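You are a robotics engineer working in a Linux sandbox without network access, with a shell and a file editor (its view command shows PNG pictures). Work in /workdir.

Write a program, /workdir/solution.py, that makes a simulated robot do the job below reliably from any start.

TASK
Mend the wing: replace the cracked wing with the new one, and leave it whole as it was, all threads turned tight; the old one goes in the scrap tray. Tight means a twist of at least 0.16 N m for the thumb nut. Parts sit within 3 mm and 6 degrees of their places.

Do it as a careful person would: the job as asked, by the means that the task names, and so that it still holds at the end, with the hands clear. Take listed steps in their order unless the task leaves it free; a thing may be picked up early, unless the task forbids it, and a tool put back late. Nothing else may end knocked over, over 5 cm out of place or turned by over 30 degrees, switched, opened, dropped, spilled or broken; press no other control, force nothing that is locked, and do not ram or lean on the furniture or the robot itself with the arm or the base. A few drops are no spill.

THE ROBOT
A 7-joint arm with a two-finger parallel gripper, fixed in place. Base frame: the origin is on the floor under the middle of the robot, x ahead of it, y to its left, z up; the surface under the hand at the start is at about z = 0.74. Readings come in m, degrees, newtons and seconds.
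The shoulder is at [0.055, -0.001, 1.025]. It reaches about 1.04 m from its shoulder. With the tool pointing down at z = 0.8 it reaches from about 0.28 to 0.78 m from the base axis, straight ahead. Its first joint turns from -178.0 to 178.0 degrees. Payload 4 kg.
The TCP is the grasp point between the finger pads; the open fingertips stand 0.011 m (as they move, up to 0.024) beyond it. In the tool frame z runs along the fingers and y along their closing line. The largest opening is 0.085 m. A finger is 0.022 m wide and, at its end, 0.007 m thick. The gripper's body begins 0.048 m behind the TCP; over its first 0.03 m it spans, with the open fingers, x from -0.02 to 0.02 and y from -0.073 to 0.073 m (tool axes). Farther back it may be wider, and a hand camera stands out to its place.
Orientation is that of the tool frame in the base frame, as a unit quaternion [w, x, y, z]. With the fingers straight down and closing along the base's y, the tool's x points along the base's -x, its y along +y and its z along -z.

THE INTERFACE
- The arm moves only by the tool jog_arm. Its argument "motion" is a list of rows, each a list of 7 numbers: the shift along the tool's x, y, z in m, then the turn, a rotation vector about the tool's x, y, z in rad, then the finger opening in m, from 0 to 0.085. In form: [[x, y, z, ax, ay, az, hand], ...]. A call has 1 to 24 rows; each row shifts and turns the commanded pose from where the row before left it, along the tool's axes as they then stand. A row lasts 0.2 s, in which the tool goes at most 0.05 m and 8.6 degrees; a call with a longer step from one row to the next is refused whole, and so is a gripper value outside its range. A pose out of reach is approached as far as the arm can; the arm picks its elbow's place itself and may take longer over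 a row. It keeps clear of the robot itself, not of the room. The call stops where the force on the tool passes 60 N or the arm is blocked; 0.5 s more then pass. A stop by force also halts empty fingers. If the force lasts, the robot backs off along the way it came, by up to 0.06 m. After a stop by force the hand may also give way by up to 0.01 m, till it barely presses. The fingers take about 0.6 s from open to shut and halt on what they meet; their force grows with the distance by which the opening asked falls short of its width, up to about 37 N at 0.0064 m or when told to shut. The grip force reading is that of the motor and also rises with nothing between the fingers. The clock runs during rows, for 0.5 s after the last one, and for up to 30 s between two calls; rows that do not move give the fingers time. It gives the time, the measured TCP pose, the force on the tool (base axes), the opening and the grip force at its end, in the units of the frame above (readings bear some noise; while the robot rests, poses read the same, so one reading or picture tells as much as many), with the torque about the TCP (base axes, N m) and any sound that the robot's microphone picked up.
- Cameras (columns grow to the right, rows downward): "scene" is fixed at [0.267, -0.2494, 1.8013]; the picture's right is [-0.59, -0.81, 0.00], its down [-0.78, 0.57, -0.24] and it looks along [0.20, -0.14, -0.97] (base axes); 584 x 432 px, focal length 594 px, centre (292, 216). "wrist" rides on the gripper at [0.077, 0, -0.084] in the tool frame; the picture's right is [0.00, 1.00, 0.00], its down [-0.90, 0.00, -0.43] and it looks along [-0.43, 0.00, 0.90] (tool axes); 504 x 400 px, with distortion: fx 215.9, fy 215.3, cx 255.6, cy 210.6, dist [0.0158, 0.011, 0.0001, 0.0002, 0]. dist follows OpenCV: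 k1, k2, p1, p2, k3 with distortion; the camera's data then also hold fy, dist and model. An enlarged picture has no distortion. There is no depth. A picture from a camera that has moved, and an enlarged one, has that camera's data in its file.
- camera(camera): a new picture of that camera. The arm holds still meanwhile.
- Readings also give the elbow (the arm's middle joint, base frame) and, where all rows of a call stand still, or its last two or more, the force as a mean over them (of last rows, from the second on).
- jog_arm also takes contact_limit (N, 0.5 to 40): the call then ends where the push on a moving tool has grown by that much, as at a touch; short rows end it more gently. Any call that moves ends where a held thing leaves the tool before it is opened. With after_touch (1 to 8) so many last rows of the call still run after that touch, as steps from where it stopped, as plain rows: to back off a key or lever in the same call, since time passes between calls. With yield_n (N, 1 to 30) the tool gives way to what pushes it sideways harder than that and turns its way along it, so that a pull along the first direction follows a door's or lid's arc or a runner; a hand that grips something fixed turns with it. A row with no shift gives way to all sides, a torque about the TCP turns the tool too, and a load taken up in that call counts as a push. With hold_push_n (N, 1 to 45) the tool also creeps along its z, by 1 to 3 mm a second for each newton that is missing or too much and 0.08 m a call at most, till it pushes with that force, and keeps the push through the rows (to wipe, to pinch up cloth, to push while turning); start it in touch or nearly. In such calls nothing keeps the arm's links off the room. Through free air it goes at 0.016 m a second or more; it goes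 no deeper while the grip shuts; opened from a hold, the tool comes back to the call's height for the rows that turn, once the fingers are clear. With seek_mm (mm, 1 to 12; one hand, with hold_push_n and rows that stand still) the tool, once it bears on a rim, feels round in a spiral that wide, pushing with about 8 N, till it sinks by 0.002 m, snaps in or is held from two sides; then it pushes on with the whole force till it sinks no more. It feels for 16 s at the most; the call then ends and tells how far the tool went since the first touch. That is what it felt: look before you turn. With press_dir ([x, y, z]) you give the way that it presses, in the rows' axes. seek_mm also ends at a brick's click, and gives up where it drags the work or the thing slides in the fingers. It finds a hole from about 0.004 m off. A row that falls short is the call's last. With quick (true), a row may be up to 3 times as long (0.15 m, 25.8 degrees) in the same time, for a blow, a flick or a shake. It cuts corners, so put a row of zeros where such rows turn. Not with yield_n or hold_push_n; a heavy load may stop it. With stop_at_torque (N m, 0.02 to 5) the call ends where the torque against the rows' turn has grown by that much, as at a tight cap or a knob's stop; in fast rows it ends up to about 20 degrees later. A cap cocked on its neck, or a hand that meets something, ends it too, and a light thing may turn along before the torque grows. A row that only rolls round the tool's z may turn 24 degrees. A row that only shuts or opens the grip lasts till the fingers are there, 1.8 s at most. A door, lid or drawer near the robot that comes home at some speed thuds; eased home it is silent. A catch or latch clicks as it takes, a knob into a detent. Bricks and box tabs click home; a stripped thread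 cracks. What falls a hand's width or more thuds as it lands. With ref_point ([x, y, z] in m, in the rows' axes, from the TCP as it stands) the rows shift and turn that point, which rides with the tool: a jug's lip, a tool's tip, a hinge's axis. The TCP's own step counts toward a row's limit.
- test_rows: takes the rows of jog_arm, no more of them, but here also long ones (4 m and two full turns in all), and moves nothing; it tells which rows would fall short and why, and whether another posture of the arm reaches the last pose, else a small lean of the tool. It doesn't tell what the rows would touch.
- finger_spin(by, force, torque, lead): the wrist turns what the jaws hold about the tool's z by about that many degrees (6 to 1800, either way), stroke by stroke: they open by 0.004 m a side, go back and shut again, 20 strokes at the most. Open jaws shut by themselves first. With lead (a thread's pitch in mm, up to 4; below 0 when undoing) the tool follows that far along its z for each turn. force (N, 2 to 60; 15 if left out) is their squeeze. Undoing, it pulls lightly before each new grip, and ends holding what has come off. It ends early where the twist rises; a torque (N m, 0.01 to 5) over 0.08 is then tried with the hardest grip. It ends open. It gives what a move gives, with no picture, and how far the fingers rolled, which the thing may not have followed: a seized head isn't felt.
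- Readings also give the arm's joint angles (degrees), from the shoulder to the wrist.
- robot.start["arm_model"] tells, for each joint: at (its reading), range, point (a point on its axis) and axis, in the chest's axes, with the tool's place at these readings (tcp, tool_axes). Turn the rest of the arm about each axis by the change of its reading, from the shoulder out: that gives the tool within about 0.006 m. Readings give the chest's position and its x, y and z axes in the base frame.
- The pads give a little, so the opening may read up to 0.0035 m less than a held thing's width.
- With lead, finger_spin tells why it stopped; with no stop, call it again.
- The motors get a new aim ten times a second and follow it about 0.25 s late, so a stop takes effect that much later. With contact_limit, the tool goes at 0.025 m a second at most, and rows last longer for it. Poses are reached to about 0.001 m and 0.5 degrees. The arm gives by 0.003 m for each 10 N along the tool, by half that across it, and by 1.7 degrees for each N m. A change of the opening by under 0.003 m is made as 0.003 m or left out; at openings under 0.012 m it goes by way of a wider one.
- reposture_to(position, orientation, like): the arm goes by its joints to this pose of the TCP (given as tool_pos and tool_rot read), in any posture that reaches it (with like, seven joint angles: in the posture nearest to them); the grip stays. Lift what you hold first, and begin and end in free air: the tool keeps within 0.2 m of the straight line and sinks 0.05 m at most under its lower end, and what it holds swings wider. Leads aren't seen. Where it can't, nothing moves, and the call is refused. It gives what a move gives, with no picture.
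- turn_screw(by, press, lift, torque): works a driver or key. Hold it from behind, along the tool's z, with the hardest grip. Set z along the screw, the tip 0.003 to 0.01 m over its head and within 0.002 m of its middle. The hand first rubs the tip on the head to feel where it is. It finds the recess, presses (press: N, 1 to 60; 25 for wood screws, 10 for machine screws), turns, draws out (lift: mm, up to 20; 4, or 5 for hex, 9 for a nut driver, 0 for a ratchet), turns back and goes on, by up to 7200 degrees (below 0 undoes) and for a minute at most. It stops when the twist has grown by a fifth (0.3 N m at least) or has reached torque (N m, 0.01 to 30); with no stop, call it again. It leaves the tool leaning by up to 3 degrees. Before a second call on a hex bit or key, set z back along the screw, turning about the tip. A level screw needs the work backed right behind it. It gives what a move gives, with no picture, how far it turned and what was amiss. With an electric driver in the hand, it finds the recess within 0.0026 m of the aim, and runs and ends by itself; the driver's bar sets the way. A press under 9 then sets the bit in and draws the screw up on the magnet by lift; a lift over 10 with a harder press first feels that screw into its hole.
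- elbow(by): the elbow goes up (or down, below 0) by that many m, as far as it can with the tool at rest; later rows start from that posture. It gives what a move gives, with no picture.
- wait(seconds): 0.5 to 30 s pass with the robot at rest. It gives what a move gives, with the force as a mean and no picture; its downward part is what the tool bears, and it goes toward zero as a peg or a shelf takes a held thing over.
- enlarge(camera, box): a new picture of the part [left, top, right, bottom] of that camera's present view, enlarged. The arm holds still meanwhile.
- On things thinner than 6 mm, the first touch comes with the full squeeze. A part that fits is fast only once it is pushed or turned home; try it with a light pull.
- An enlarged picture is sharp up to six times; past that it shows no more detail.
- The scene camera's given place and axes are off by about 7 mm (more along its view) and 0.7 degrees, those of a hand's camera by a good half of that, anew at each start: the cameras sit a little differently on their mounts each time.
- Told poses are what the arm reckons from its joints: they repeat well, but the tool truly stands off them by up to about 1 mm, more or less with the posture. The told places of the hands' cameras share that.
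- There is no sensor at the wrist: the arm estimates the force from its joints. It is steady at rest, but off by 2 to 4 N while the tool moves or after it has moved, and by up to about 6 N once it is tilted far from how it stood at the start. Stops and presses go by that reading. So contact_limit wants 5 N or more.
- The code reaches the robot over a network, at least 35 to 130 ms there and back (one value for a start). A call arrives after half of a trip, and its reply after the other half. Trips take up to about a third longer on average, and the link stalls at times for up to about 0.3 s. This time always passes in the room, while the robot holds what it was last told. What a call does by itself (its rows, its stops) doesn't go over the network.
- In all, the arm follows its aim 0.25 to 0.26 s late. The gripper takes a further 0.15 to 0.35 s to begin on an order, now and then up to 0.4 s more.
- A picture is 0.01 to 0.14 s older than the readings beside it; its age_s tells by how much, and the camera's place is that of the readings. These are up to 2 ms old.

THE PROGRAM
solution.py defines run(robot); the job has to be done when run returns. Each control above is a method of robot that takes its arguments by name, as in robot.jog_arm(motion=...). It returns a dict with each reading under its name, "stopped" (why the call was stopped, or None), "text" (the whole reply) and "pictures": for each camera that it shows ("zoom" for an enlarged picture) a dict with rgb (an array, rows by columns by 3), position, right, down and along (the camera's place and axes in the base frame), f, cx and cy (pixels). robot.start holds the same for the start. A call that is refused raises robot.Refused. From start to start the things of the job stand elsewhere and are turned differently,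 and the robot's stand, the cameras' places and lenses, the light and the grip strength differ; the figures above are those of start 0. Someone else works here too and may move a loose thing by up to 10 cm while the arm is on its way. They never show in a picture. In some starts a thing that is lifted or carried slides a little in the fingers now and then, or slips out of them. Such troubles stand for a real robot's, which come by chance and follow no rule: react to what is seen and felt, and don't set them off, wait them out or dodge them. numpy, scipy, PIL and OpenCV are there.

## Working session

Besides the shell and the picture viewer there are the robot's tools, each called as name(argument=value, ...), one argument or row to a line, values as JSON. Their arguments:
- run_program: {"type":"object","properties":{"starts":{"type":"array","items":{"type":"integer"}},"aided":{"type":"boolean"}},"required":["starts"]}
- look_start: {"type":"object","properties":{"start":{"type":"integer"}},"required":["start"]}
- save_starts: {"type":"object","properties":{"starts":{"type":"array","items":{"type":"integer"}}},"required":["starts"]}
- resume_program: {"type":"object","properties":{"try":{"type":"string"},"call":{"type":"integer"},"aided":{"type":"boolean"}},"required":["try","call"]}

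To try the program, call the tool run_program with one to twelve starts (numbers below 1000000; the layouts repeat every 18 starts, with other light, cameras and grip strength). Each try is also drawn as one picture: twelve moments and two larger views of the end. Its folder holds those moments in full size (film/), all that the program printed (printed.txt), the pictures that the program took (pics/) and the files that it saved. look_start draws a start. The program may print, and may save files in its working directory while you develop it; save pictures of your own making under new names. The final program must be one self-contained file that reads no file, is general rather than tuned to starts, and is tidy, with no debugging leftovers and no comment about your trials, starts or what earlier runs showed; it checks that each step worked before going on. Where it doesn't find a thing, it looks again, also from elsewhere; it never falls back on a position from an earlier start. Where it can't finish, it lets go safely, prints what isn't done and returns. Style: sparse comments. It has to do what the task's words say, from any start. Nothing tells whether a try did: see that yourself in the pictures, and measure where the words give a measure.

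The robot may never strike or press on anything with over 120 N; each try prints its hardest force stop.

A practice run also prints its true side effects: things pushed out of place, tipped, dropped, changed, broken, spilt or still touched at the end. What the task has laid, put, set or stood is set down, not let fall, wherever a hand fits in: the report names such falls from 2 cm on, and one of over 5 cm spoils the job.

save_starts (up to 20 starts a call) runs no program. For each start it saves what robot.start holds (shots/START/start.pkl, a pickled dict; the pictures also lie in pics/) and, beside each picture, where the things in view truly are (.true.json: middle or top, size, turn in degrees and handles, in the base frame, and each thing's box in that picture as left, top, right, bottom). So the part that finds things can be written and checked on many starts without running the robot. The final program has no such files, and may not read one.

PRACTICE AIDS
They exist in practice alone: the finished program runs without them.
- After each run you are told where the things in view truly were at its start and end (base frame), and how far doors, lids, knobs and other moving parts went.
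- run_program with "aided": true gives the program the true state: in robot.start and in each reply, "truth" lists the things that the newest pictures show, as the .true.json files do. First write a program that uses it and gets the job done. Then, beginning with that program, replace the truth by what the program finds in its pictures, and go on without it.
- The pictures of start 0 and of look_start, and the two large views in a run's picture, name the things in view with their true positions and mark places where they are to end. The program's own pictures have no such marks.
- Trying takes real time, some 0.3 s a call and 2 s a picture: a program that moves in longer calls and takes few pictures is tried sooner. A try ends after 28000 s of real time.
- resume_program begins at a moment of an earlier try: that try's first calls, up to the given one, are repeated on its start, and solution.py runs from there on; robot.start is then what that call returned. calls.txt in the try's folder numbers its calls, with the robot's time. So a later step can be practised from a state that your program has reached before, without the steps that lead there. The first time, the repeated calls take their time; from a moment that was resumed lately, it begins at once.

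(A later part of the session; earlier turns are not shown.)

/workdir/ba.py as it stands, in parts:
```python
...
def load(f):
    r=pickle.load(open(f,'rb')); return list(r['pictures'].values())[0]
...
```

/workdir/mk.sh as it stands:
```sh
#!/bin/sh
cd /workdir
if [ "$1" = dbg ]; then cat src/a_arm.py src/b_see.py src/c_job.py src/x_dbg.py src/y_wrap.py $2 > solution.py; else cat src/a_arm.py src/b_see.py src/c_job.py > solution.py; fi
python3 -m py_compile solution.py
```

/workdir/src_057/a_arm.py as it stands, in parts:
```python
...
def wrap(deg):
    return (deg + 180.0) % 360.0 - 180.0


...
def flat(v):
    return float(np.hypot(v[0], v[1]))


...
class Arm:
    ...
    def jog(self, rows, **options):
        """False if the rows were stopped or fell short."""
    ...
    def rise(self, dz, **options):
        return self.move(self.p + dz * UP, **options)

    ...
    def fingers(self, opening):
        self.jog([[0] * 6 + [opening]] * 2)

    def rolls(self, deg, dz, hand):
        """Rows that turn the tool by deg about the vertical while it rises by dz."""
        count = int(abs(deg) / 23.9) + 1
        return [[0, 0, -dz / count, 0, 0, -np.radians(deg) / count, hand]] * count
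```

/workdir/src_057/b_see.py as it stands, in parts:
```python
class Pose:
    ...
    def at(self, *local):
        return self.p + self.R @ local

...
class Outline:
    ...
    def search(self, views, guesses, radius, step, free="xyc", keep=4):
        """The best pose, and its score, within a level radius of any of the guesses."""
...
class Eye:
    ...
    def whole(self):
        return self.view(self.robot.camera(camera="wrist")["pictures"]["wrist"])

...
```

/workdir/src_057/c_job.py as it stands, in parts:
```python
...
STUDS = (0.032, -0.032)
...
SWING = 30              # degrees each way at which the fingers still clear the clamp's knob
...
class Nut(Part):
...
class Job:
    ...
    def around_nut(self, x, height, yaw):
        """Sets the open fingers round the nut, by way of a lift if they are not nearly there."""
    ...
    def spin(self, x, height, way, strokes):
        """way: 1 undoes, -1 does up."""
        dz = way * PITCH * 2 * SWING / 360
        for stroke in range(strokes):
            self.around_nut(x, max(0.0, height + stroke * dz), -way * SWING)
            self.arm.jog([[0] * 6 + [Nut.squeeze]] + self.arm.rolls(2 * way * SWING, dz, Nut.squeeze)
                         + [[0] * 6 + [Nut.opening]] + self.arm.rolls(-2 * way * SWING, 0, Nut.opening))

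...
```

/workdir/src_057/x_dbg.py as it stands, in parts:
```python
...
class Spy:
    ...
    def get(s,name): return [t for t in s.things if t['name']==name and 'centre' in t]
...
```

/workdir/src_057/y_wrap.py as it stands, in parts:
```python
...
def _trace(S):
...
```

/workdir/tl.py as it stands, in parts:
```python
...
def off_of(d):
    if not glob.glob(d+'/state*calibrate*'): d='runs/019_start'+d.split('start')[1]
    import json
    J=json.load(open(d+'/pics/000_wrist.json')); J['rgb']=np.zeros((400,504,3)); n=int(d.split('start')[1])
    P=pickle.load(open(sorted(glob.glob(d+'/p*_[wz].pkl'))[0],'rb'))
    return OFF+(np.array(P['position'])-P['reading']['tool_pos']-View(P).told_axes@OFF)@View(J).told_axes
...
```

run_program(
  starts=[124,125,126,127,128,129,130,131,132,133,134,135],
  aided=true,
)

```text
start 124: the program ran to its end; ended at 1132 s after 560 calls; force stops 0; side effects: none; picture: runs/057_start124/film.png
truly, at the start (base frame, m): new wing middle [0.528, -0.169, 0.759], turned 21.0 degrees; wing clamp middle [0.619, -0.407, 0.82], turned -135.0 degrees; thumb nut middle [0.641, -0.384, 0.823], turned -135.0 degrees; thumb nut middle [0.596, -0.429, 0.823], turned -135.0 degrees; cracked wing middle [0.619, -0.407, 0.829], turned -135.0 degrees; scrap top [0.34, -0.533, 0.744], turned -133.0 degrees
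truly, at the end (base frame, m): new wing middle [0.619, -0.406, 0.829], turned -135.0 degrees; wing clamp middle [0.619, -0.406, 0.82], turned -135.0 degrees; thumb nut middle [0.641, -0.384, 0.823], turned 92.0 degrees; thumb nut middle [0.596, -0.429, 0.823], turned -137.0 degrees; cracked wing middle [0.342, -0.534, 0.763], turned -133.0 degrees; scrap top [0.34, -0.533, 0.744], turned -133.0 degrees
The first nut bears 0.23 N m.
The second nut bears 0.25 N m.
The wing is replaced and both nuts are tight.

start 125: the program ran to its end; ended at 1042 s after 536 calls; force stops 0; side effects: none; picture: runs/057_start125/film.png
truly, at the start (base frame, m): new wing middle [0.26, 0.485, 0.759], turned 34.0 degrees; wing clamp middle [0.548, 0.407, 0.82], turned -45.0 degrees; thumb nut middle [0.525, 0.429, 0.823], turned -45.0 degrees; thumb nut middle [0.571, 0.384, 0.823], turned -45.0 degrees; cracked wing middle [0.549, 0.407, 0.829], turned -45.0 degrees; scrap top [0.653, 0.11, 0.744], turned -19.0 degrees; scrap tray middle [0.653, 0.11, 0.758], turned -19.0 degrees
truly, at the end (base frame, m): new wing middle [0.549, 0.407, 0.829], turned -45.0 degrees; wing clamp middle [0.549, 0.406, 0.82], turned -45.0 degrees; thumb nut middle [0.525, 0.429, 0.823], turned 109.0 degrees; thumb nut middle [0.571, 0.384, 0.823], turned 110.0 degrees; cracked wing middle [0.651, 0.111, 0.763], turned -19.0 degrees; scrap top [0.653, 0.11, 0.744], turned -19.0 degrees
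The first nut bears 0.32 N m.
The second nut bears 0.26 N m.
The wing is replaced and both nuts are tight.

start 126: the program ran to its end; ended at 1115 s after 557 calls; force stops 0; side effects: none; picture: runs/057_start126/film.png
truly, at the start (base frame, m): new wing middle [0.668, -0.238, 0.759], turned 111.0 degrees; wing clamp middle [0.513, -0.371, 0.82], turned -135.0 degrees; thumb nut middle [0.535, -0.349, 0.823], turned -135.0 degrees; thumb nut middle [0.49, -0.394, 0.823], turned -135.0 degrees; cracked wing middle [0.513, -0.372, 0.829], turned -135.0 degrees; scrap top [0.229, -0.52, 0.744], turned -152.0 degrees
truly, at the end (base frame, m): new wing middle [0.514, -0.372, 0.829], turned -135.0 degrees; wing clamp middle [0.513, -0.371, 0.82], turned -135.0 degrees; thumb nut middle [0.535, -0.349, 0.823], turned -39.0 degrees; thumb nut middle [0.49, -0.394, 0.823], turned 22.0 degrees; cracked wing middle [0.231, -0.522, 0.763], turned -152.0 degrees; scrap top [0.229, -0.52, 0.744], turned -152.0 degrees
The first nut bears 0.32 N m.
The second nut bears 0.22 N m.
The wing is replaced and both nuts are tight.

start 127: the program ran to its end; ended at 1172 s after 625 calls; force stops 0; side effects: none; picture: runs/057_start127/film.png
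truly, at the start (base frame, m): new wing middle [0.653, 0.319, 0.759], turned 160.0 degrees; wing clamp middle [0.675, 0.05, 0.82], turned -90.0 degrees; thumb nut middle [0.675, 0.082, 0.823], turned -90.0 degrees; thumb nut middle [0.675, 0.018, 0.823], turned -90.0 degrees; cracked wing middle [0.676, 0.05, 0.829], turned -90.0 degrees; scrap top [0.715, -0.188, 0.744], turned -86.0 degrees; scrap tray middle [0.715, -0.188, 0.758], turned -86.0 degrees
truly, at the end (base frame, m): new wing middle [0.675, 0.05, 0.829], turned -90.0 degrees; wing clamp middle [0.675, 0.051, 0.82], turned -90.0 degrees; thumb nut middle [0.675, 0.082, 0.823], turned 82.0 degrees; thumb nut middle [0.675, 0.018, 0.823], turned -141.0 degrees; cracked wing middle [0.717, -0.188, 0.763], turned -86.0 degrees; scrap top [0.715, -0.188, 0.744], turned -86.0 degrees
Trying again: the first nut slipped out of the fingers.
The first nut bears 0.22 N m.
The second nut bears 0.22 N m.
The wing is replaced and both nuts are tight.

start 128: the program ran to its end; ended at 1083 s after 557 calls; force stops 0; side effects: none; picture: runs/057_start128/film.png
truly, at the start (base frame, m): new wing middle [0.514, -0.134, 0.759], turned 28.0 degrees; wing clamp middle [0.583, -0.371, 0.82], turned -135.0 degrees; thumb nut middle [0.606, -0.349, 0.823], turned -135.0 degrees; thumb nut middle [0.561, -0.394, 0.823], turned -135.0 degrees; cracked wing middle [0.584, -0.372, 0.829], turned -135.0 degrees; scrap top [0.315, -0.497, 0.744], turned -117.0 degrees; scrap tray middle [0.315, -0.497, 0.758], turned -117.0 degrees; wing leaflet middle [0.668, -0.573, 0.873], turned -145.0 degrees
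truly, at the end (base frame, m): new wing middle [0.584, -0.372, 0.829], turned -135.0 degrees; wing clamp middle [0.583, -0.371, 0.82], turned -135.0 degrees; thumb nut middle [0.606, -0.349, 0.823], turned 153.0 degrees; thumb nut middle [0.561, -0.394, 0.823], turned 24.0 degrees; cracked wing middle [0.316, -0.497, 0.763], turned -117.0 degrees; scrap top [0.315, -0.497, 0.744], turned -117.0 degrees
The first nut bears 0.22 N m.
The second nut bears 0.22 N m.
The wing is replaced and both nuts are tight.

start 129: the program ran to its end; ended at 1129 s after 581 calls; force stops 0; side effects: none; picture: runs/057_start129/film.png
truly, at the start (base frame, m): new wing middle [0.512, 0.32, 0.759], turned 116.0 degrees; wing clamp middle [0.575, 0.05, 0.82], turned -90.0 degrees; thumb nut middle [0.575, 0.082, 0.823], turned -90.0 degrees; thumb nut middle [0.575, 0.018, 0.823], turned -90.0 degrees; cracked wing middle [0.576, 0.05, 0.829], turned -90.0 degrees; scrap top [0.436, -0.182, 0.744], turned -109.0 degrees; practice wheel middle [0.59, 0.585, 0.76], turned -98.0 degrees
truly, at the end (base frame, m): new wing middle [0.576, 0.05, 0.829], turned -91.0 degrees; wing clamp middle [0.576, 0.05, 0.82], turned -90.0 degrees; thumb nut middle [0.575, 0.082, 0.823], turned 127.0 degrees; thumb nut middle [0.575, 0.018, 0.823], turned -173.0 degrees; cracked wing middle [0.439, -0.183, 0.763], turned -109.0 degrees; scrap top [0.436, -0.182, 0.744], turned -109.0 degrees; scrap tray middle [0.436, -0.182, 0.758], turned -109.0 degrees
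The first nut bears 0.30 N m.
The second nut bears 0.33 N m.
The wing is replaced and both nuts are tight.

start 130: the program ran to its end; ended at 1136 s after 554 calls; force stops 0; side effects: none; picture: runs/057_start130/film.png
truly, at the start (base frame, m): new wing middle [0.512, -0.494, 0.759], turned 96.0 degrees; wing clamp middle [0.3, -0.575, 0.82], turned -180.0 degrees; thumb nut middle [0.332, -0.575, 0.823], turned -180.0 degrees; thumb nut middle [0.268, -0.575, 0.823], turned -180.0 degrees; cracked wing middle [0.3, -0.576, 0.829], turned -180.0 degrees; scrap top [0.003, -0.487, 0.744], turned 179.0 degrees; scrap tray middle [0.003, -0.487, 0.758], turned 179.0 degrees
truly, at the end (base frame, m): new wing middle [0.3, -0.576, 0.829], turned 180.0 degrees; wing clamp middle [0.3, -0.575, 0.82], turned 180.0 degrees; thumb nut middle [0.332, -0.575, 0.823], turned -13.0 degrees; thumb nut middle [0.268, -0.575, 0.823], turned 96.0 degrees; cracked wing middle [0.002, -0.487, 0.763], turned 179.0 degrees; scrap top [0.003, -0.487, 0.744], turned 179.0 degrees
Trying again: the new wing slipped out of the fingers.
The first nut bears 0.28 N m.
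The second nut bears 0.31 N m.
The wing is replaced and both nuts are tight.

start 131: the program ran to its end; ended at 1083 s after 556 calls; force stops 0; side effects: none; picture: runs/057_start131/film.png
truly, at the start (base frame, m): new wing middle [0.642, -0.185, 0.759], turned -129.0 degrees; wing clamp middle [0.442, -0.442, 0.82], turned -135.0 degrees; thumb nut middle [0.464, -0.419, 0.823], turned -135.0 degrees; thumb nut middle [0.419, -0.465, 0.823], turned -135.0 degrees; cracked wing middle [0.443, -0.443, 0.829], turned -135.0 degrees; scrap top [0.218, -0.654, 0.744], turned -151.0 degrees
truly, at the end (base frame, m): new wing middle [0.443, -0.443, 0.829], turned -135.0 degrees; wing clamp middle [0.442, -0.443, 0.82], turned -135.0 degrees; thumb nut middle [0.464, -0.419, 0.823], turned 112.0 degrees; thumb nut middle [0.419, -0.465, 0.823], turned 83.0 degrees; cracked wing middle [0.219, -0.656, 0.763], turned -150.0 degrees; scrap top [0.218, -0.654, 0.744], turned -151.0 degrees
The first nut bears 0.33 N m.
The second nut bears 0.26 N m.
The wing is replaced and both nuts are tight.

start 132: the program ran to its end; ended at 1180 s after 594 calls; force stops 0; side effects: none; picture: runs/057_start132/film.png
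truly, at the start (base frame, m): new wing middle [0.648, -0.194, 0.759], turned -46.0 degrees; wing clamp middle [0.548, -0.407, 0.82], turned -135.0 degrees; thumb nut middle [0.571, -0.384, 0.823], turned -135.0 degrees; thumb nut middle [0.525, -0.429, 0.823], turned -135.0 degrees; cracked wing middle [0.549, -0.407, 0.829], turned -135.0 degrees; scrap top [0.318, -0.569, 0.744], turned -151.0 degrees
truly, at the end (base frame, m): new wing middle [0.548, -0.407, 0.829], turned -135.0 degrees; wing clamp middle [0.549, -0.407, 0.82], turned -135.0 degrees; thumb nut middle [0.571, -0.384, 0.823], turned 141.0 degrees; thumb nut middle [0.525, -0.429, 0.823], turned 23.0 degrees; cracked wing middle [0.317, -0.569, 0.763], turned -150.0 degrees; scrap top [0.318, -0.569, 0.744], turned -151.0 degrees
The first nut bears 0.33 N m.
The second nut bears 0.25 N m.
The wing is replaced and both nuts are tight.

start 133: the program ran to its end; ended at 1118 s after 560 calls; force stops 0; side effects: none; picture: runs/057_start133/film.png
truly, at the start (base frame, m): new wing middle [0.726, -0.231, 0.759], turned -44.0 degrees; wing clamp middle [0.548, -0.407, 0.82], turned -135.0 degrees; thumb nut middle [0.571, -0.384, 0.823], turned -135.0 degrees; thumb nut middle [0.525, -0.429, 0.823], turned -135.0 degrees; cracked wing middle [0.549, -0.407, 0.829], turned -135.0 degrees; scrap top [0.262, -0.538, 0.744], turned -109.0 degrees; scrap tray middle [0.262, -0.538, 0.758], turned -109.0 degrees
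truly, at the end (base frame, m): new wing middle [0.549, -0.407, 0.829], turned -135.0 degrees; wing clamp middle [0.549, -0.407, 0.82], turned -135.0 degrees; thumb nut middle [0.571, -0.384, 0.823], turned 156.0 degrees; thumb nut middle [0.525, -0.429, 0.823], turned 29.0 degrees; cracked wing middle [0.263, -0.54, 0.763], turned -108.0 degrees; scrap top [0.262, -0.538, 0.744], turned -109.0 degrees
Trying again: the clamp is not where it was.
The first nut bears 0.24 N m.
The second nut bears 0.31 N m.
The wing is replaced and both nuts are tight.

start 134: the program ran to its end; ended at 1152 s after 578 calls; force stops 0; side effects: none; picture: runs/057_start134/film.png
truly, at the start (base frame, m): new wing middle [0.504, -0.165, 0.759], turned -180.0 degrees; wing clamp middle [0.548, -0.407, 0.82], turned -135.0 degrees; thumb nut middle [0.571, -0.384, 0.823], turned -135.0 degrees; thumb nut middle [0.525, -0.429, 0.823], turned -135.0 degrees; cracked wing middle [0.549, -0.407, 0.829], turned -135.0 degrees; scrap top [0.278, -0.58, 0.744], turned -134.0 degrees; wing leaflet middle [0.609, -0.619, 0.873], turned -126.0 degrees; scrap tray middle [0.278, -0.58, 0.758], turned -134.0 degrees
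truly, at the end (base frame, m): new wing middle [0.549, -0.408, 0.829], turned -135.0 degrees; wing clamp middle [0.549, -0.406, 0.82], turned -135.0 degrees; thumb nut middle [0.571, -0.384, 0.823], turned 104.0 degrees; thumb nut middle [0.525, -0.429, 0.823], turned 116.0 degrees; cracked wing middle [0.28, -0.581, 0.763], turned -134.0 degrees; scrap top [0.278, -0.58, 0.744], turned -134.0 degrees
Trying again: the first nut is not where it was.
The first nut bears 0.23 N m.
The second nut bears 0.25 N m.
The wing is replaced and both nuts are tight.

start 135: the program ran to its end; ended at 1084 s after 564 calls; force stops 0; side effects: none; picture: runs/057_start135/film.png
truly, at the start (base frame, m): new wing middle [0.613, -0.053, 0.759], turned 94.0 degrees; wing clamp middle [0.548, -0.336, 0.82], turned -135.0 degrees; thumb nut middle [0.571, -0.313, 0.823], turned -135.0 degrees; thumb nut middle [0.525, -0.359, 0.823], turned -135.0 degrees; cracked wing middle [0.549, -0.337, 0.829], turned -135.0 degrees; scrap top [0.323, -0.484, 0.744], turned -120.0 degrees; wing leaflet middle [0.684, -0.484, 0.873], turned -130.0 degrees; scrap tray middle [0.323, -0.484, 0.758], turned -120.0 degrees
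truly, at the end (base frame, m): new wing middle [0.549, -0.337, 0.829], turned -135.0 degrees; wing clamp middle [0.548, -0.336, 0.82], turned -135.0 degrees; thumb nut middle [0.571, -0.313, 0.823], turned -15.0 degrees; thumb nut middle [0.525, -0.359, 0.823], turned 27.0 degrees; cracked wing middle [0.322, -0.485, 0.763], turned -120.0 degrees; scrap top [0.323, -0.485, 0.744], turned -120.0 degrees
The first nut bears 0.23 N m.
The second nut bears 0.27 N m.
The wing is replaced and both nuts are tight.
```

```bash
cd /workdir; cat > audit.py <<'E'
import glob,re,sys,collections,numpy as np
S=collections.defaultdict(list)
for r in sorted(sum((glob.glob('runs/%s_*'%p) for p in sys.argv[1:]),[])):
    L=open(r+'/log.txt').read().split('\n'); st=[]; F=(0,''); name=''; last=None
    for l in L:
        h=l.split('|')[0]
        if h.startswith('>'): st.append(h.split()[1]+':'+re.split(r'[,)]',h.split('(',1)[1])[0][-12:])
        if h[:1] in('<','!') and h:
            t=st.pop()
            if h[0]=='<' and t.startswith('at_hand'): S[st[-1].split(':')[0]+' '+t.split(':')[1].replace('first ','').replace('second ','')].append((float(re.search(r',(-?[\d.]+)\)\s*$',h)[1]),r[-3:]))
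            if h[0]=='<' and t.startswith('locate'): S[t.replace('first ','').replace('second ','')].append((last,r[-3:]))
            if h[0]=='<' and t.startswith('lower'): S['-gap '+st[-1].split(':')[0]].append((-float(h.split()[2]),r[-3:]))
        if 'merit' in h: last=float(h.split()[-1])
        m=re.search(r' F (\[.*?\])',h)
        if m: S['-F '+h.split()[0]].append((-round(float(np.linalg.norm(eval(m[1]))),1),r[-3:]))
for k,v in sorted(S.items()):
    v.sort(); print(k,len(v),v[:4],'med',v[len(v)//2][0])
E
python3 audit.py 051 057 | tr -d "'"
```

```text
-F 1012.8 1 [(-1.0, 116)] med -1.0
-F 1029.5 1 [(-1.3, 117)] med -1.3
-F 641.8 1 [(-0.3, 125)] med -0.3
-F 662.6 1 [(-0.7, 128)] med -0.7
-F 665.4 1 [(-3.1, 118)] med -3.1
-F 666.0 1 [(-1.4, 114)] med -1.4
-F 666.4 1 [(-2.7, 123)] med -2.7
-F 673.8 1 [(-2.5, 135)] med -2.5
-F 675.4 1 [(-1.4, 131)] med -1.4
-F 676.4 1 [(-1.7, 112)] med -1.7
-F 685.6 1 [(-2.6, 127)] med -2.6
-F 688.2 1 [(-1.7, 122)] med -1.7
-F 693.6 1 [(-1.8, 120)] med -1.8
-F 703.3 1 [(-1.4, 115)] med -1.4
-F 705.1 1 [(-0.9, 134)] med -0.9
-F 708.9 1 [(-2.4, 130)] med -2.4
-F 709.4 1 [(-0.4, 126)] med -0.4
-F 709.5 1 [(-0.5, 133)] med -0.5
-F 710.2 1 [(-1.4, 124)] med -1.4
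-F 710.6 1 [(-2.1, 121)] med -2.1
-F 714.8 1 [(-1.2, 132)] med -1.2
-F 718.4 1 [(-0.8, 129)] med -0.8
-F 738.5 1 [(-1.4, 119)] med -1.4
-F 739.4 1 [(-1.4, 113)] med -1.4
-F 767.2 1 [(-0.7, 116)] med -0.7
-F 805.6 1 [(-2.9, 117)] med -2.9
-F 845.6 1 [(-1.4, 125)] med -1.4
-F 858.2 1 [(-1.9, 114)] med -1.9
-F 866.7 1 [(-2.2, 118)] med -2.2
-F 871.0 1 [(-1.1, 128)] med -1.1
-F 874.9 1 [(-1.9, 123)] med -1.9
-F 875.5 1 [(-2.3, 112)] med -2.3
-F 881.7 1 [(-2.2, 135)] med -2.2
-F 894.3 1 [(-1.3, 131)] med -1.3
-F 897.9 1 [(-1.9, 122)] med -1.9
-F 905.2 1 [(-0.6, 120)] med -0.6
-F 915.2 1 [(-2.2, 115)] med -2.2
-F 918.7 1 [(-0.8, 126)] med -0.8
-F 921.4 1 [(-1.3, 133)] med -1.3
-F 929.8 1 [(-0.9, 124)] med -0.9
-F 931.3 1 [(-2.9, 130)] med -2.9
-F 931.7 1 [(-1.1, 119)] med -1.1
-F 933.1 1 [(-0.4, 129)] med -0.4
-F 936.7 1 [(-1.6, 127)] med -1.6
-F 939.2 1 [(-1.4, 121)] med -1.4
-F 940.9 1 [(-1.0, 134)] med -1.0
-F 962.1 1 [(-1.6, 132)] med -1.6
-F 969.5 1 [(-0.8, 113)] med -0.8
-F calibrate 256 [(-4.5, 127), (-4.1, 126), (-4.0, 126), (-3.6, 118)] med -1.4
-F check_seated 209 [(-3.5, 116), (-3.4, 121), (-3.4, 135), (-3.3, 127)] med -1.4
-F find_mount 94 [(-4.3, 126), (-3.3, 123), (-3.3, 123), (-3.2, 116)] med -1.6
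-F fit 115 [(-4.2, 123), (-3.6, 123), (-3.4, 118), (-3.4, 127)] med -1.5
-F let_go 13 [(-2.9, 127), (-2.3, 133), (-2.1, 117), (-1.9, 117)] med -1.6
-F lifts_off 242 [(-6.7, 125), (-4.2, 123), (-4.0, 123), (-3.2, 123)] med -1.4
-F locate 571 [(-4.0, 123), (-3.8, 127), (-3.8, 135), (-3.7, 118)] med -1.4
-F lower 212 [(-7.6, 131), (-6.9, 129), (-6.8, 112), (-6.6, 118)] med -3.4
-F over_studs 591 [(-4.6, 118), (-4.4, 118), (-3.8, 112), (-3.8, 112)] med -1.4
-F park 148 [(-3.9, 123), (-3.5, 121), (-3.5, 127), (-3.3, 127)] med -1.6
-F pick 439 [(-4.4, 123), (-4.3, 123), (-4.2, 115), (-4.2, 118)] med -1.5
-F scrap_old_wing 64 [(-3.8, 123), (-3.5, 123), (-2.9, 133), (-2.8, 121)] med -1.7
-F screw_down 48 [(-3.6, 123), (-2.8, 118), (-2.6, 119), (-2.6, 123)] med -1.8
-F set_down 388 [(-4.5, 118), (-4.4, 135), (-4.2, 128), (-3.8, 123)] med -1.6
-F spin 5352 [(-4.8, 123), (-4.7, 123), (-4.4, 118), (-4.4, 123)] med -1.4
-F survey 255 [(-4.0, 127), (-3.6, 116), (-3.6, 123), (-3.5, 127)] med -1.5
-F take 734 [(-4.5, 118), (-4.5, 123), (-4.4, 118), (-4.2, 135)] med -1.6
-F twist 1338 [(-5.2, 117), (-4.9, 116), (-4.9, 126), (-4.5, 118)] med -1.6
-F unscrew 226 [(-4.4, 124), (-3.8, 130), (-3.4, 128), (-3.1, 123)] med -1.4
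-gap over_studs 97 [(-0.0054, 123), (-0.0006, 133), (-0.0005, 119), (-0.0004, 116)] med 0.0003
-gap set_down 96 [(-0.0099, 116), (-0.0017, 123), (-0.0015, 113), (-0.0009, 120)] med 0.0003
locate:clamp 26 [(0.315, 114), (0.319, 125), (0.325, 127), (0.326, 134)] med 0.358
locate:cracked wing 49 [(0.302, 124), (0.326, 135), (0.326, 135), (0.33, 124)] med 0.389
locate:new wing 30 [(0.368, 133), (0.375, 114), (0.402, 124), (0.403, 132)] med 0.443
locate:nut 51 [(0.243, 118), (0.245, 119), (0.247, 121), (0.252, 115)] med 0.296
locate:scrap tray 73 [(0.452, 135), (0.453, 135), (0.455, 124), (0.456, 124)] med 0.485
measure_grasp clamp 48 [(0.6409, 134), (0.644, 121), (0.6462, 135), (0.6519, 124)] med 0.6839
measure_grasp cracked wing 6 [(0.3139, 118), (0.4193, 115), (0.4243, 133), (0.4964, 120)] med 0.4964
measure_grasp new wing 48 [(0.5572, 119), (0.5775, 114), (0.5777, 118), (0.5865, 134)] med 0.6163
measure_grasp nut 100 [(0.2544, 120), (0.2561, 120), (0.2603, 126), (0.2624, 120)] med 0.2961
nut_height .. 580 [(0.1385, 113), (0.1689, 113), (0.1701, 120), (0.1748, 127)] med 0.3133
pick clamp 50 [(0.0365, 133), (0.1168, 119), (0.4048, 124), (0.4086, 117)] med 0.493
pick cracked wing 25 [(0.2072, 124), (0.2191, 117), (0.2265, 132), (0.2311, 129)] med 0.2582
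pick new wing 30 [(0.2171, 116), (0.512, 131), (0.563, 120), (0.575, 113)] med 0.6069
pick nut 99 [(0.0383, 134), (0.2826, 129), (0.297, 125), (0.3024, 129)] med 0.3541
```

```bash
cd /workdir && cat > tw.py <<'E'
import glob,re,sys
for r in sorted(sum((glob.glob('runs/%s*'%p) for p in sys.argv[1:]),[])):
    out=[];k=0;n=0
    for l in open(r+'/log.txt'):
        if l.startswith('twist') and ' w 0.02' in l: g=re.search(r' w \S+ (\S+)',l)[1]
        if l.startswith('<  twist'):
            ys=re.findall(r'thumb\[.*?\] y(\S+)',l); n+=1
            out.append('%.0f'%(100*float(l.split()[2]))+('(%s)'%','.join(y[:-2] for y in ys) if n%3==0 else ''))
        if l.startswith('<  screw_down'): print(r[-3:],g,*out); out=[]
E
python3 tw.py 057
```

```text
124 37.7 8 14 23(100,-121) -2 41 23(100,-137)
124 37.6 5 44 49(94,-137) 25 -2 22(92,-137)
125 39.0 32 34 25(121,111) 30 32 8(121,110)
125 38.3 58 18 15(110,110) 26 22 9(109,110)
126 40.6 32 22 -1(-29,24) 37 25 -1(-29,22)
126 40.6 4 11 37(-29,22) 22 20 10(-39,22)
127 37.7 32 10 24(91,-138) 15 18 0(91,-139) 20 15 7(91,-140) 22 10 -14(91,-141)
127 38.0 4 5 16(103,-141) 9 19 32(84,-141) 10 10 20(83,-141) 22 21 19(82,-141)
128 31.6 12 22 9(161,25) 36 22 14(161,24)
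128 31.6 15 15 22(156) 19 1 17(154) 19 2 37(153)
129 34.8 30 22 -7(136,-173) 30 22 10(136,-173)
129 34.7 4 19 33(136,-173) 33 30 16(127,-173)
130 41.4 39 33 9(-2,97) 28 13 12(-2,96)
130 41.5 21 -4 31(-11,96) 18 5 42(-13,96)
131 37.1 34 12 1(119,84) 33 26 3(119,83)
131 36.8 11 20 37(121,83) 24 26 11(112,83)
132 35.9 33 24 -1(150,24) 43 18 -2(150,23)
132 36.0 41 38 4(142,23) 20 25 13(141,23)
133 37.1 22 -9 29(166,30) 24 14 24(166,29)
133 36.3 15 20 31(157,29) -10 4 31(156,29)
134 29.7 23 18 20(110,118) 18 12 18(110,118) 23 19 17(110,116)
134 29.8 9 25 19(105,116) 12 25 18(104,116)
135 28.9 -2 -1 2(-11,143) 25 12 28(-11,28) 23 15 4(-11,27)
135 28.6 2 -2 -6(114,27) 27 23 29(-13,27) 18 27 22(-15,27)
```

```bash
cd /workdir && sed -i "s/if m: S\['-F '+h.split()\[0\]\]/if m: S['-F']/" audit.py && python3 - <<'E'
import glob,re,numpy as np,collections,pickle
D=collections.defaultdict(list)
for r in glob.glob('runs/05[17]_*'):
    prev=None
    for l in open(r+'/log.txt'):
        m=re.search(r'Mz (\S+) w (\S+) (\S+)',l)
        if not m: continue
        cur=(l.split()[0],float(m[1]),float(m[2]),float(m[3]))
        if prev and prev[3]<3 and cur[3]>20: D[cur[0]+' close w%.3f'%round(cur[2]*100)].append(cur[1]-prev[1])
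        if prev and prev[3]>20 and cur[3]<3: D[cur[0]+' open'].append(prev[1]-cur[1])
        prev=cur
for k,v in D.items(): print(k,len(v),np.mean(v).round(3),np.std(v).round(3),np.percentile(v,[5,25,50,75,95]).round(2))
P=pickle.load(open(sorted(glob.glob('runs/057_start135/p*pkl'))[-1],'rb')); print([t for t in P['truth'] if 'nut' in t['name']][0])
E
ls *.md *.txt notes* 2>/dev/null
```

```text
lifts_off close w2.000 50 -0.011 0.057 [-0.12 -0.02  0.    0.01  0.05]
lifts_off open 50 0.001 0.026 [-0.02 -0.01  0.    0.01  0.03]
take close w2.000 98 -0.007 0.032 [-0.07 -0.02  0.    0.    0.03]
set_down open 97 0.003 0.044 [-0.06 -0.02  0.    0.03  0.07]
take close w1.000 48 -0.009 0.041 [-0.06 -0.02 -0.01  0.01  0.04]
take close w0.000 54 -0.007 0.031 [-0.07 -0.03 -0.    0.01  0.04]
fit open 48 0.036 0.084 [-0.12 -0.02  0.04  0.11  0.17]
688.2 open 1 0.14 0.0 [0.14 0.14 0.14 0.14 0.14]
twist close w2.000 348 0.008 0.068 [-0.11 -0.03  0.01  0.05  0.11]
twist open 348 0.17 0.124 [-0.02  0.07  0.18  0.25  0.37]
897.9 open 1 0.04 0.0 [0.04 0.04 0.04 0.04 0.04]
pick open 5 -0.034 0.061 [-0.13 -0.03 -0.02  0.01  0.02]
767.2 open 1 0.05 0.0 [0.05 0.05 0.05 0.05 0.05]
1012.8 open 1 -0.01 0.0 [-0.01 -0.01 -0.01 -0.01 -0.01]
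685.6 open 1 0.1 0.0 [0.1 0.1 0.1 0.1 0.1]
936.7 open 1 0.02 0.0 [0.02 0.02 0.02 0.02 0.02]
673.8 open 1 0.06 0.0 [0.06 0.06 0.06 0.06 0.06]
881.7 open 1 0.29 0.0 [0.29 0.29 0.29 0.29 0.29]
705.1 open 1 0.09 0.0 [0.09 0.09 0.09 0.09 0.09]
940.9 open 1 0.21 0.0 [0.21 0.21 0.21 0.21 0.21]
665.4 open 1 -0.12 0.0 [-0.12 -0.12 -0.12 -0.12 -0.12]
866.7 open 1 0.12 0.0 [0.12 0.12 0.12 0.12 0.12]
693.6 open 1 0.09 0.0 [0.09 0.09 0.09 0.09 0.09]
905.2 open 1 0.22 0.0 [0.22 0.22 0.22 0.22 0.22]
709.5 open 1 0.09 0.0 [0.09 0.09 0.09 0.09 0.09]
921.4 open 1 0.15 0.0 [0.15 0.15 0.15 0.15 0.15]
lower open 1 0.06 0.0 [0.06 0.06 0.06 0.06 0.06]
survey open 1 0.35 0.0 [0.35 0.35 0.35 0.35 0.35]
805.6 open 1 0.12 0.0 [0.12 0.12 0.12 0.12 0.12]
1029.5 open 1 0.04 0.0 [0.04 0.04 0.04 0.04 0.04]
710.2 open 1 0.08 0.0 [0.08 0.08 0.08 0.08 0.08]
929.8 open 1 0.17 0.0 [0.17 0.17 0.17 0.17 0.17]
710.6 open 1 0.12 0.0 [0.12 0.12 0.12 0.12 0.12]
939.2 open 1 0.21 0.0 [0.21 0.21 0.21 0.21 0.21]
714.8 open 1 -0.06 0.0 [-0.06 -0.06 -0.06 -0.06 -0.06]
962.1 open 1 -0.05 0.0 [-0.05 -0.05 -0.05 -0.05 -0.05]
718.4 open 1 0.05 0.0 [0.05 0.05 0.05 0.05 0.05]
933.1 open 1 0.16 0.0 [0.16 0.16 0.16 0.16 0.16]
703.3 open 1 -0.1 0.0 [-0.1 -0.1 -0.1 -0.1 -0.1]
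915.2 open 1 -0.01 0.0 [-0.01 -0.01 -0.01 -0.01 -0.01]
666.4 open 1 -0.01 0.0 [-0.01 -0.01 -0.01 -0.01 -0.01]
874.9 open 1 -0.02 0.0 [-0.02 -0.02 -0.02 -0.02 -0.02]
739.4 open 1 -0.01 0.0 [-0.01 -0.01 -0.01 -0.01 -0.01]
969.5 open 1 0.14 0.0 [0.14 0.14 0.14 0.14 0.14]
709.4 open 1 0.27 0.0 [0.27 0.27 0.27 0.27 0.27]
918.7 open 1 0.4 0.0 [0.4 0.4 0.4 0.4 0.4]
662.6 open 1 0.23 0.0 [0.23 0.23 0.23 0.23 0.23]
871.0 open 1 0.23 0.0 [0.23 0.23 0.23 0.23 0.23]
666.0 open 1 0.08 0.0 [0.08 0.08 0.08 0.08 0.08]
858.2 open 1 -0.05 0.0 [-0.05 -0.05 -0.05 -0.05 -0.05]
676.4 open 1 0.13 0.0 [0.13 0.13 0.13 0.13 0.13]
875.5 open 1 -0.05 0.0 [-0.05 -0.05 -0.05 -0.05 -0.05]
675.4 open 1 0.15 0.0 [0.15 0.15 0.15 0.15 0.15]
894.3 open 1 0.26 0.0 [0.26 0.26 0.26 0.26 0.26]
738.5 open 1 0.14 0.0 [0.14 0.14 0.14 0.14 0.14]
931.7 open 1 -0.08 0.0 [-0.08 -0.08 -0.08 -0.08 -0.08]
708.9 open 1 0.03 0.0 [0.03 0.03 0.03 0.03 0.03]
931.3 open 1 -0.03 0.0 [-0.03 -0.03 -0.03 -0.03 -0.03]
641.8 open 1 0.02 0.0 [0.02 0.02 0.02 0.02 0.02]
845.6 open 1 0.07 0.0 [0.07 0.07 0.07 0.07 0.07]
{'name': 'thumb nut', 'centre': [0.571, -0.313, 0.823], 'size': [0.024, 0.024, 0.014], 'yaw': -15.0, 'tilt': 0, 'foot_top_z': [0.816, 0.83]}
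```

```bash
cd /workdir && cat > rs.py <<'E'
import sys,os
exec(open('tl.py').read())
# rs.py RUN stateglob body.py
r='runs/'+sys.argv[1]; f=sorted(glob.glob(r+'/state'+sys.argv[2]))[-1]; st=pickle.load(open(f,'rb')); st['off']=off_of(r).tolist(); st['hand']=float(st['hand']); print(f)
open('v/extra.py','w').write('\nst=%r\n'%st+'''
def run(robot):
    S=Spy(robot); _trace(S); job=Job(S)
    job.eye.fix[:]=st['fix']; job.table=st['table']; job.work_yaw=st['work_yaw']; job.arm.hand=st['hand']
    job.eye.in_tool.told_place=job.eye.in_tool.told_axes@np.array(st['off'])
    P=[None if p is None else Pose(p[0],np.array(p[1])) for p in st['poses']]
    job.mount=P[0]
    for q,p in zip(job.nuts+[job.clamp,job.old_wing,job.new_wing,job.tray],P[1:]): q.pose=p
    body(job,job.arm,S)
'''+open(sys.argv[3]).read())
os.system('./mk.sh dbg v/extra.py')
E
cat > v/tq.py <<'E'
def body(job,arm,S):
    def yaw(x): return min(S.get('thumb nut'),key=lambda t:flat(t['centre']-job.mount.at(x,0,0)))['yaw']
    for x in STUDS:
        for way,n,y0 in ((1,14,-SWING),(1,10,-SWING),(-1,18,SWING),(-1,18,SWING),(-1,12,SWING)):
            job.around_nut(x,0.0,y0); arm.fingers(0.0); job.eye.whole(); a0=yaw(x); m0=arm.reading['moment'][2]; out=[]
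            for i in range(n):
                arm.jog(arm.rolls(3*way,0,0.0)+[[0]*7]); out.append('%.0f:%.0f'%(yaw(x),100*(arm.reading['moment'][2]-m0)))
            arm.fingers(Nut.opening); print(x,way,a0,*out,'open %.0f'%(100*(arm.reading['moment'][2]-m0)))
        arm.rise(0.03)
    m0=arm.reading['moment'][2]
    for way in (1,-1):
        out=[]
        for i in range(8): arm.jog(arm.rolls(3*way,0,0.031)+[[0]*6+[0.031]]); out.append('%.0f'%(100*(arm.reading['moment'][2]-m0)))
        print('free',way,*out)
E
python3 rs.py 057_start135 '*screw_down*' v/tq.py
```

```text
runs/057_start135/state_0546_screw_down.pk
```

resume_program(
  try="057_start135",
  call=546,
  aided=true,
)

```text
start 135: the program ran to its end; ended at 1267 s after 210 calls; force stops 0; side effects: none; picture: runs/058_start135/film.png
truly, at the start (base frame, m): new wing middle [0.613, -0.053, 0.759], turned 94.0 degrees; wing clamp middle [0.548, -0.336, 0.82], turned -135.0 degrees; thumb nut middle [0.571, -0.313, 0.823], turned -135.0 degrees; thumb nut middle [0.525, -0.359, 0.823], turned -135.0 degrees; cracked wing middle [0.549, -0.337, 0.829], turned -135.0 degrees; scrap top [0.323, -0.484, 0.744], turned -120.0 degrees; wing leaflet middle [0.684, -0.484, 0.873], turned -130.0 degrees; scrap tray middle [0.323, -0.484, 0.758], turned -120.0 degrees
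truly, at the end (base frame, m): new wing middle [0.549, -0.337, 0.829], turned -135.0 degrees; wing clamp middle [0.548, -0.336, 0.82], turned -135.0 degrees; thumb nut middle [0.571, -0.313, 0.823], turned -16.0 degrees; thumb nut middle [0.525, -0.359, 0.823], turned 24.0 degrees; cracked wing middle [0.322, -0.485, 0.763], turned -120.0 degrees; scrap top [0.323, -0.485, 0.744], turned -120.0 degrees; wing leaflet middle [0.684, -0.484, 0.873], turned -130.0 degrees; scrap tray middle [0.323, -0.485, 0.758], turned -120.0 degrees
0.032 1 27.0 29:-5 32:-9 35:-13 38:4 41:0 44:0 47:-2 50:0 53:8 56:12 59:19 62:15 65:7 68:21 open 23
0.032 1 68.0 71:-7 74:-9 77:-10 80:-2 83:-1 86:4 89:-16 92:-12 95:0 98:2 open 0
0.032 -1 98.0 95:6 92:-2 89:5 86:-13 83:-8 80:-25 77:-34 74:-36 71:-26 68:-9 65:-14 62:-7 59:-1 56:-1 53:2 50:7 47:2 44:5 open -7
0.032 -1 44.0 42:9 39:4 39:1 39:18 39:9 39:0 38:20 37:11 34:0 32:5 30:9 28:15 27:23 26:16 26:12 26:8 26:11 26:14 open 6
0.032 -1 26.0 26:14 25:22 25:18 25:10 25:15 24:3 24:9 24:11 24:11 24:1 24:-14 24:19 open 0
-0.032 1 -15.0 -15:-3 -15:-9 -14:6 -14:19 -14:-9 -14:-23 -13:-19 -10:-16 -7:-20 -4:-18 -1:-12 2:-4 5:3 8:16 open 23
-0.032 1 8.0 11:-2 14:-12 17:-6 20:12 23:3 26:-5 29:-8 32:-14 34:-1 37:5 open 5
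-0.032 -1 37.0 34:-5 31:1 28:8 25:2 22:9 19:3 16:5 14:3 11:-6 8:-5 5:-10 2:4 -1:3 -4:-7 -7:0 -7:4 -7:3 -8:5 open -4
-0.032 -1 -8.0 -8:-3 -8:10 -8:30 -9:42 -11:39 -12:22 -13:13 -13:7 -13:10 -13:12 -13:-3 -13:-4 -13:-13 -13:9 -14:22 -14:14 -14:0 -14:4 open -16
-0.032 -1 -14.0 -15:14 -15:6 -15:-4 -15:2 -15:18 -15:37 -15:24 -16:11 -16:20 -16:21 -16:2 -16:-12 open -19
free 1 -9 -10 -9 -4 -3 -4 12 10
free -1 12 27 23 7 9 20 12 8
```

```bash
cd /workdir && cat > v/tq.py <<'E'
def body(job,arm,S):
    def yaw(x): return min(S.get('thumb nut'),key=lambda t:flat(t['centre']-job.mount.at(x,0,0)))['yaw']
    for x in STUDS:
        job.around_nut(x,0.0,0); job.eye.whole(); a0=yaw(x); data=[]
        for cyc in range(4):
            while wrap(yaw(x)-a0)<20: job.spin(x,0.0,1,1)
            while wrap(yaw(x)-a0)>30:
                job.around_nut(x,0.0,SWING); arm.fingers(0.0); arm.jog(arm.rolls(-min(55,wrap(yaw(x)-a0)-24-cyc),0,0.0)); arm.fingers(Nut.opening)
            step=4
            for i in range(10):
                a=yaw(x); job.around_nut(x,0.0,(a+10)%30-10); arm.fingers(0.0); arm.jog(arm.rolls(-step,0,0.0)); m=arm.reading['moment'][2]; b=yaw(x)
                arm.fingers(Nut.opening); data.append((round(a0-b),round(a-b),step,round(100*(m-arm.reading['moment'][2]))))
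                if a-b<2: step=min(step+2,10)
                if a0-b>=0: break
        print(x,a0,' '.join('%d(%d/%d):%d'%d for d in sorted(data)))
        arm.rise(0.03)
E
python3 rs.py 057_start135 '*screw_down*' v/tq.py
```

```text
runs/057_start135/state_0546_screw_down.pk
```

resume_program(
  try="057_start135",
  call=546,
  aided=true,
)

```text
start 135: the program ran to its end; ended at 1508 s after 356 calls; force stops 0; side effects: none; picture: runs/059_start135/film.png
truly, at the start (base frame, m): new wing middle [0.613, -0.053, 0.759], turned 94.0 degrees; wing clamp middle [0.548, -0.336, 0.82], turned -135.0 degrees; thumb nut middle [0.571, -0.313, 0.823], turned -135.0 degrees; thumb nut middle [0.525, -0.359, 0.823], turned -135.0 degrees; cracked wing middle [0.549, -0.337, 0.829], turned -135.0 degrees; scrap top [0.323, -0.484, 0.744], turned -120.0 degrees; wing leaflet middle [0.684, -0.484, 0.873], turned -130.0 degrees; scrap tray middle [0.323, -0.484, 0.758], turned -120.0 degrees
truly, at the end (base frame, m): new wing middle [0.549, -0.337, 0.829], turned -135.0 degrees; wing clamp middle [0.548, -0.336, 0.82], turned -135.0 degrees; thumb nut middle [0.571, -0.313, 0.823], turned -13.0 degrees; thumb nut middle [0.525, -0.359, 0.823], turned 27.0 degrees; cracked wing middle [0.322, -0.485, 0.763], turned -120.0 degrees; scrap top [0.323, -0.485, 0.744], turned -120.0 degrees; wing leaflet middle [0.684, -0.484, 0.873], turned -130.0 degrees; scrap tray middle [0.323, -0.485, 0.758], turned -120.0 degrees
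0.032 27.0 -24(4/4):8 -23(4/4):9 -22(4/4):14 -21(4/4):9 -20(4/4):10 -19(4/4):14 -18(4/4):12 -17(4/4):13 -16(4/4):20 -15(4/4):17 -14(4/4):14 -13(3/4):15 -13(4/4):18 -12(3/4):19 -11(3/4):15 -10(3/4):17 -10(3/4):22 -9(3/4):20 -8(2/4):20 -8(2/4):22 -7(2/4):28 -7(3/4):28 -6(1/4):30 -5(2/4):20 -5(2/4):24 -5(2/4):24 -4(1/4):22 -4(1/4):25 -4(1/4):26 -2(2/6):27 -2(2/6):30 -2(2/6):37 -2(3/6):28 0(2/6):26 0(2/6):30 0(2/6):33 0(2/6):37
-0.032 -15.0 -24(4/4):13 -22(3/4):6 -22(4/4):11 -20(4/4):13 -20(4/4):18 -18(3/4):14 -18(4/4):13 -17(3/4):20 -16(4/4):22 -15(3/4):20 -15(3/4):20 -13(3/4):15 -13(3/4):22 -11(2/4):13 -11(2/4):20 -11(3/4):15 -11(3/4):18 -9(2/4):20 -9(2/4):23 -9(2/4):25 -8(1/4):20 -8(1/4):28 -8(1/4):43 -8(2/4):15 -7(1/4):27 -6(2/6):24 -5(2/6):18 -5(2/6):19 -5(3/6):29 -3(0/6):25 -3(0/6):27 -3(0/6):33 -3(0/6):33 -3(2/6):25 -3(2/6):30 -3(2/6):31 -3(2/6):37 -2(0/8):25 -2(0/8):29 -2(0/8):31
```

```bash
cd /workdir; cat runs/05[17]_*/log.txt | grep -o "{'[^}]*}" | cut -c1-120 | sort | uniq -c | sort -rn | head; grep -n -B9 -A4 "^<  lower 0.0099" runs/051_start116/log.txt | python3 -c "
import sys,re
for l in sys.stdin:
    h,_,t=l.rstrip().partition('|'); m=re.findall(r'crack\[.*?\] y\S+ t\S+',t)
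    print(re.sub(r'(?<!\d)0\.','.',h[:110]+' '.join(m)).replace(', ',','))
" | tail -8; grep -n -B14 -A3 "^<  lower 0.0054" runs/051_start123/log.txt | python3 -c "
import sys,re
for l in sys.stdin:
    h,_,t=l.rstrip().partition('|'); m=re.findall(r'(?:new w|wing |thumb)\[.*?\] y\S+ t\S+',t)
    if 'PIC' not in h and '>' not in h: print(re.sub(r'(?<!\d)0\.','.',h[:130]+' '.join(m)).replace(', ',','))
"
```

```text
    116 {'out of reach, approached as far as the arm can': 'row 1'}
    116 {'by': 0.2}
      2 {'heard': 'thud'}
      1 {'position': [0.5468, -0.3801, 1.06], 'orientation': [-0.054, 0.766, 0.637, 0.069], 'like': [-37.96198528597975, 20.0, 0
      1 {'position': [0.5181, 0.0515, 1.1227], 'orientation': [-0.01, 0.98, 0.058, 0.189], 'like': [6.39899356765286, 20.0, 0.0,
      1 {'position': [0.4839, 0.1764, 1.1223], 'orientation': [-0.037, 0.963, 0.192, 0.188], 'like': [22.586388955859487, 20.0, 
      1 {'position': [0.4618, -0.0565, 1.0611], 'orientation': [0.001, -0.526, 0.85, 0.0], 'like': [-7.986667938930769, 20.0, 0.
      1 {'position': [0.4529, -0.0635, 1.0599], 'orientation': [-0.001, -0.52, 0.854, 0.0], 'like': [-9.162475388883866, 20.0, 0
      1 {'position': [0.4026, 0.2019, 1.1245], 'orientation': [0.0, 0.985, -0.001, 0.174], 'like': [30.501275074373424, 20.0, 0.
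      1 {'position': [0.3826, -0.2504, 1.0601], 'orientation': [-0.047, 0.704, 0.707, 0.048], 'like': [-37.83212010292079, 20.0,
463-   PIC p042_at_hand_z
464-<  at_hand (P([.2942,-.595,.7537] y-135.4 t.4),.5257)  crack[.296,-.596,.773] y-135.0 t1
465-<  measure_grasp None P([.0003,.0399,.0403] y-.1 t179.9) world P([.2942,-.595,.7537] y-135.4 t0crack[.296,-.596,.773] y-135.0 t1
466:<  lower .0099  crack[.296,-.596,.773] y-135.0 t1
467-set_down 571.4 [.3224,-.6231,.7945] y-135.5 l.3 F [-1.7,-1.1,-.8] Mz .01 w .0161 .1 J-59,65,24crack[.297,-.598,.763] y-135.0 t0
468-set_down 572.6 [.3221,-.6223,.819] y-135.5 l.3 F [.7,-1.0,-1.9] Mz -.11 w .0161 .0 J-59,63,24,crack[.297,-.598,.763] y-135.0 t0
469-<  set_down None  crack[.297,-.598,.763] y-135.0 t0
470->  locate (cracked wing)
620-<  measure_grasp None P([.0003,-.0002,.0254] y36.2 t179.8) world P([.4551,-.4291,.832] y39.0 t.1) new w[.478,-.407,.829] y-135.0 t0 wing [.478,-.407,.82] y-135.0 t0 thumb[.416,-.221,.747] y151.0 t0 thumb[.455,-.43,.838] y65.0 t1
622-lower 657.4 [.4551,-.4298,.854] y75.2 l.3 F [.7,2.2,1.5] Mz .03 w .0236 31.7 J-60,50,-26,70,22,64,108 stopped in ronew w[.478,-.407,.829] y-135.0 t0 wing [.478,-.407,.82] y-135.0 t0 thumb[.416,-.221,.747] y151.0 t0 thumb[.455,-.43,.835] y65.0 t1
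626-<  at_hand (P([.455,-.4294,.8286] y39.0 t.2),.2925)  new w[.478,-.407,.829] y-135.0 t0 wing [.478,-.407,.82] y-135.0 t0 thumb[.416,-.221,.747] y151.0 t0 thumb[.455,-.43,.835] y65.0 t1
627-<  measure_grasp None P([.0003,-.0002,.0254] y36.2 t179.8) world P([.455,-.4294,.8286] y39.0 t.2) new w[.478,-.407,.829] y-135.0 t0 wing [.478,-.407,.82] y-135.0 t0 thumb[.416,-.221,.747] y151.0 t0 thumb[.455,-.43,.835] y65.0 t1
628-lower 659.0 [.4551,-.4297,.8539] y75.2 l.2 F [.3,1.5,1.7] Mz .04 w .0236 31.6 J-60,50,-26,71,22,64,108 stopped in rnew w[.478,-.407,.829] y-135.0 t0 wing [.478,-.407,.82] y-135.0 t0 thumb[.416,-.221,.747] y151.0 t0 thumb[.455,-.43,.835] y65.0 t1
632-<  at_hand (P([.455,-.4293,.8285] y39.0 t.1),.2976)  new w[.478,-.407,.829] y-135.0 t0 wing [.478,-.407,.82] y-135.0 t0 thumb[.416,-.221,.747] y151.0 t0 thumb[.455,-.43,.835] y65.0 t1
633-<  measure_grasp None P([.0003,-.0002,.0254] y36.2 t179.8) world P([.455,-.4293,.8285] y39.0 t.1) new w[.478,-.407,.829] y-135.0 t0 wing [.478,-.407,.82] y-135.0 t0 thumb[.416,-.221,.747] y151.0 t0 thumb[.455,-.43,.835] y65.0 t1
634:<  lower .0054  new w[.478,-.407,.829] y-135.0 t0 wing [.478,-.407,.82] y-135.0 t0 thumb[.416,-.221,.747] y151.0 t0 thumb[.455,-.43,.835] y65.0 t1
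635-over_studs 660.1 [.4549,-.4295,.8578] y75.2 l.2 F [1.1,1.3,-1.5] Mz -.03 w .0236 31.6 J-61,50,-27,70,22,65,108   new w[.478,-.407,.829] y-135.0 t0 wing [.478,-.407,.82] y-135.0 t0 thumb[.416,-.221,.747] y151.0 t0 thumb[.455,-.43,.838] y65.0 t1
636-over_studs 661.4 [.4558,-.4288,.858] y74.7 l.2 F [1.0,-.1,-1.2] Mz .02 w .0236 31.4 J-60,50,-26,70,22,65,108   new w[.478,-.407,.829] y-135.0 t0 wing [.478,-.407,.82] y-135.0 t0 thumb[.416,-.221,.747] y151.0 t0 thumb[.456,-.429,.839] y64.0 t1
```

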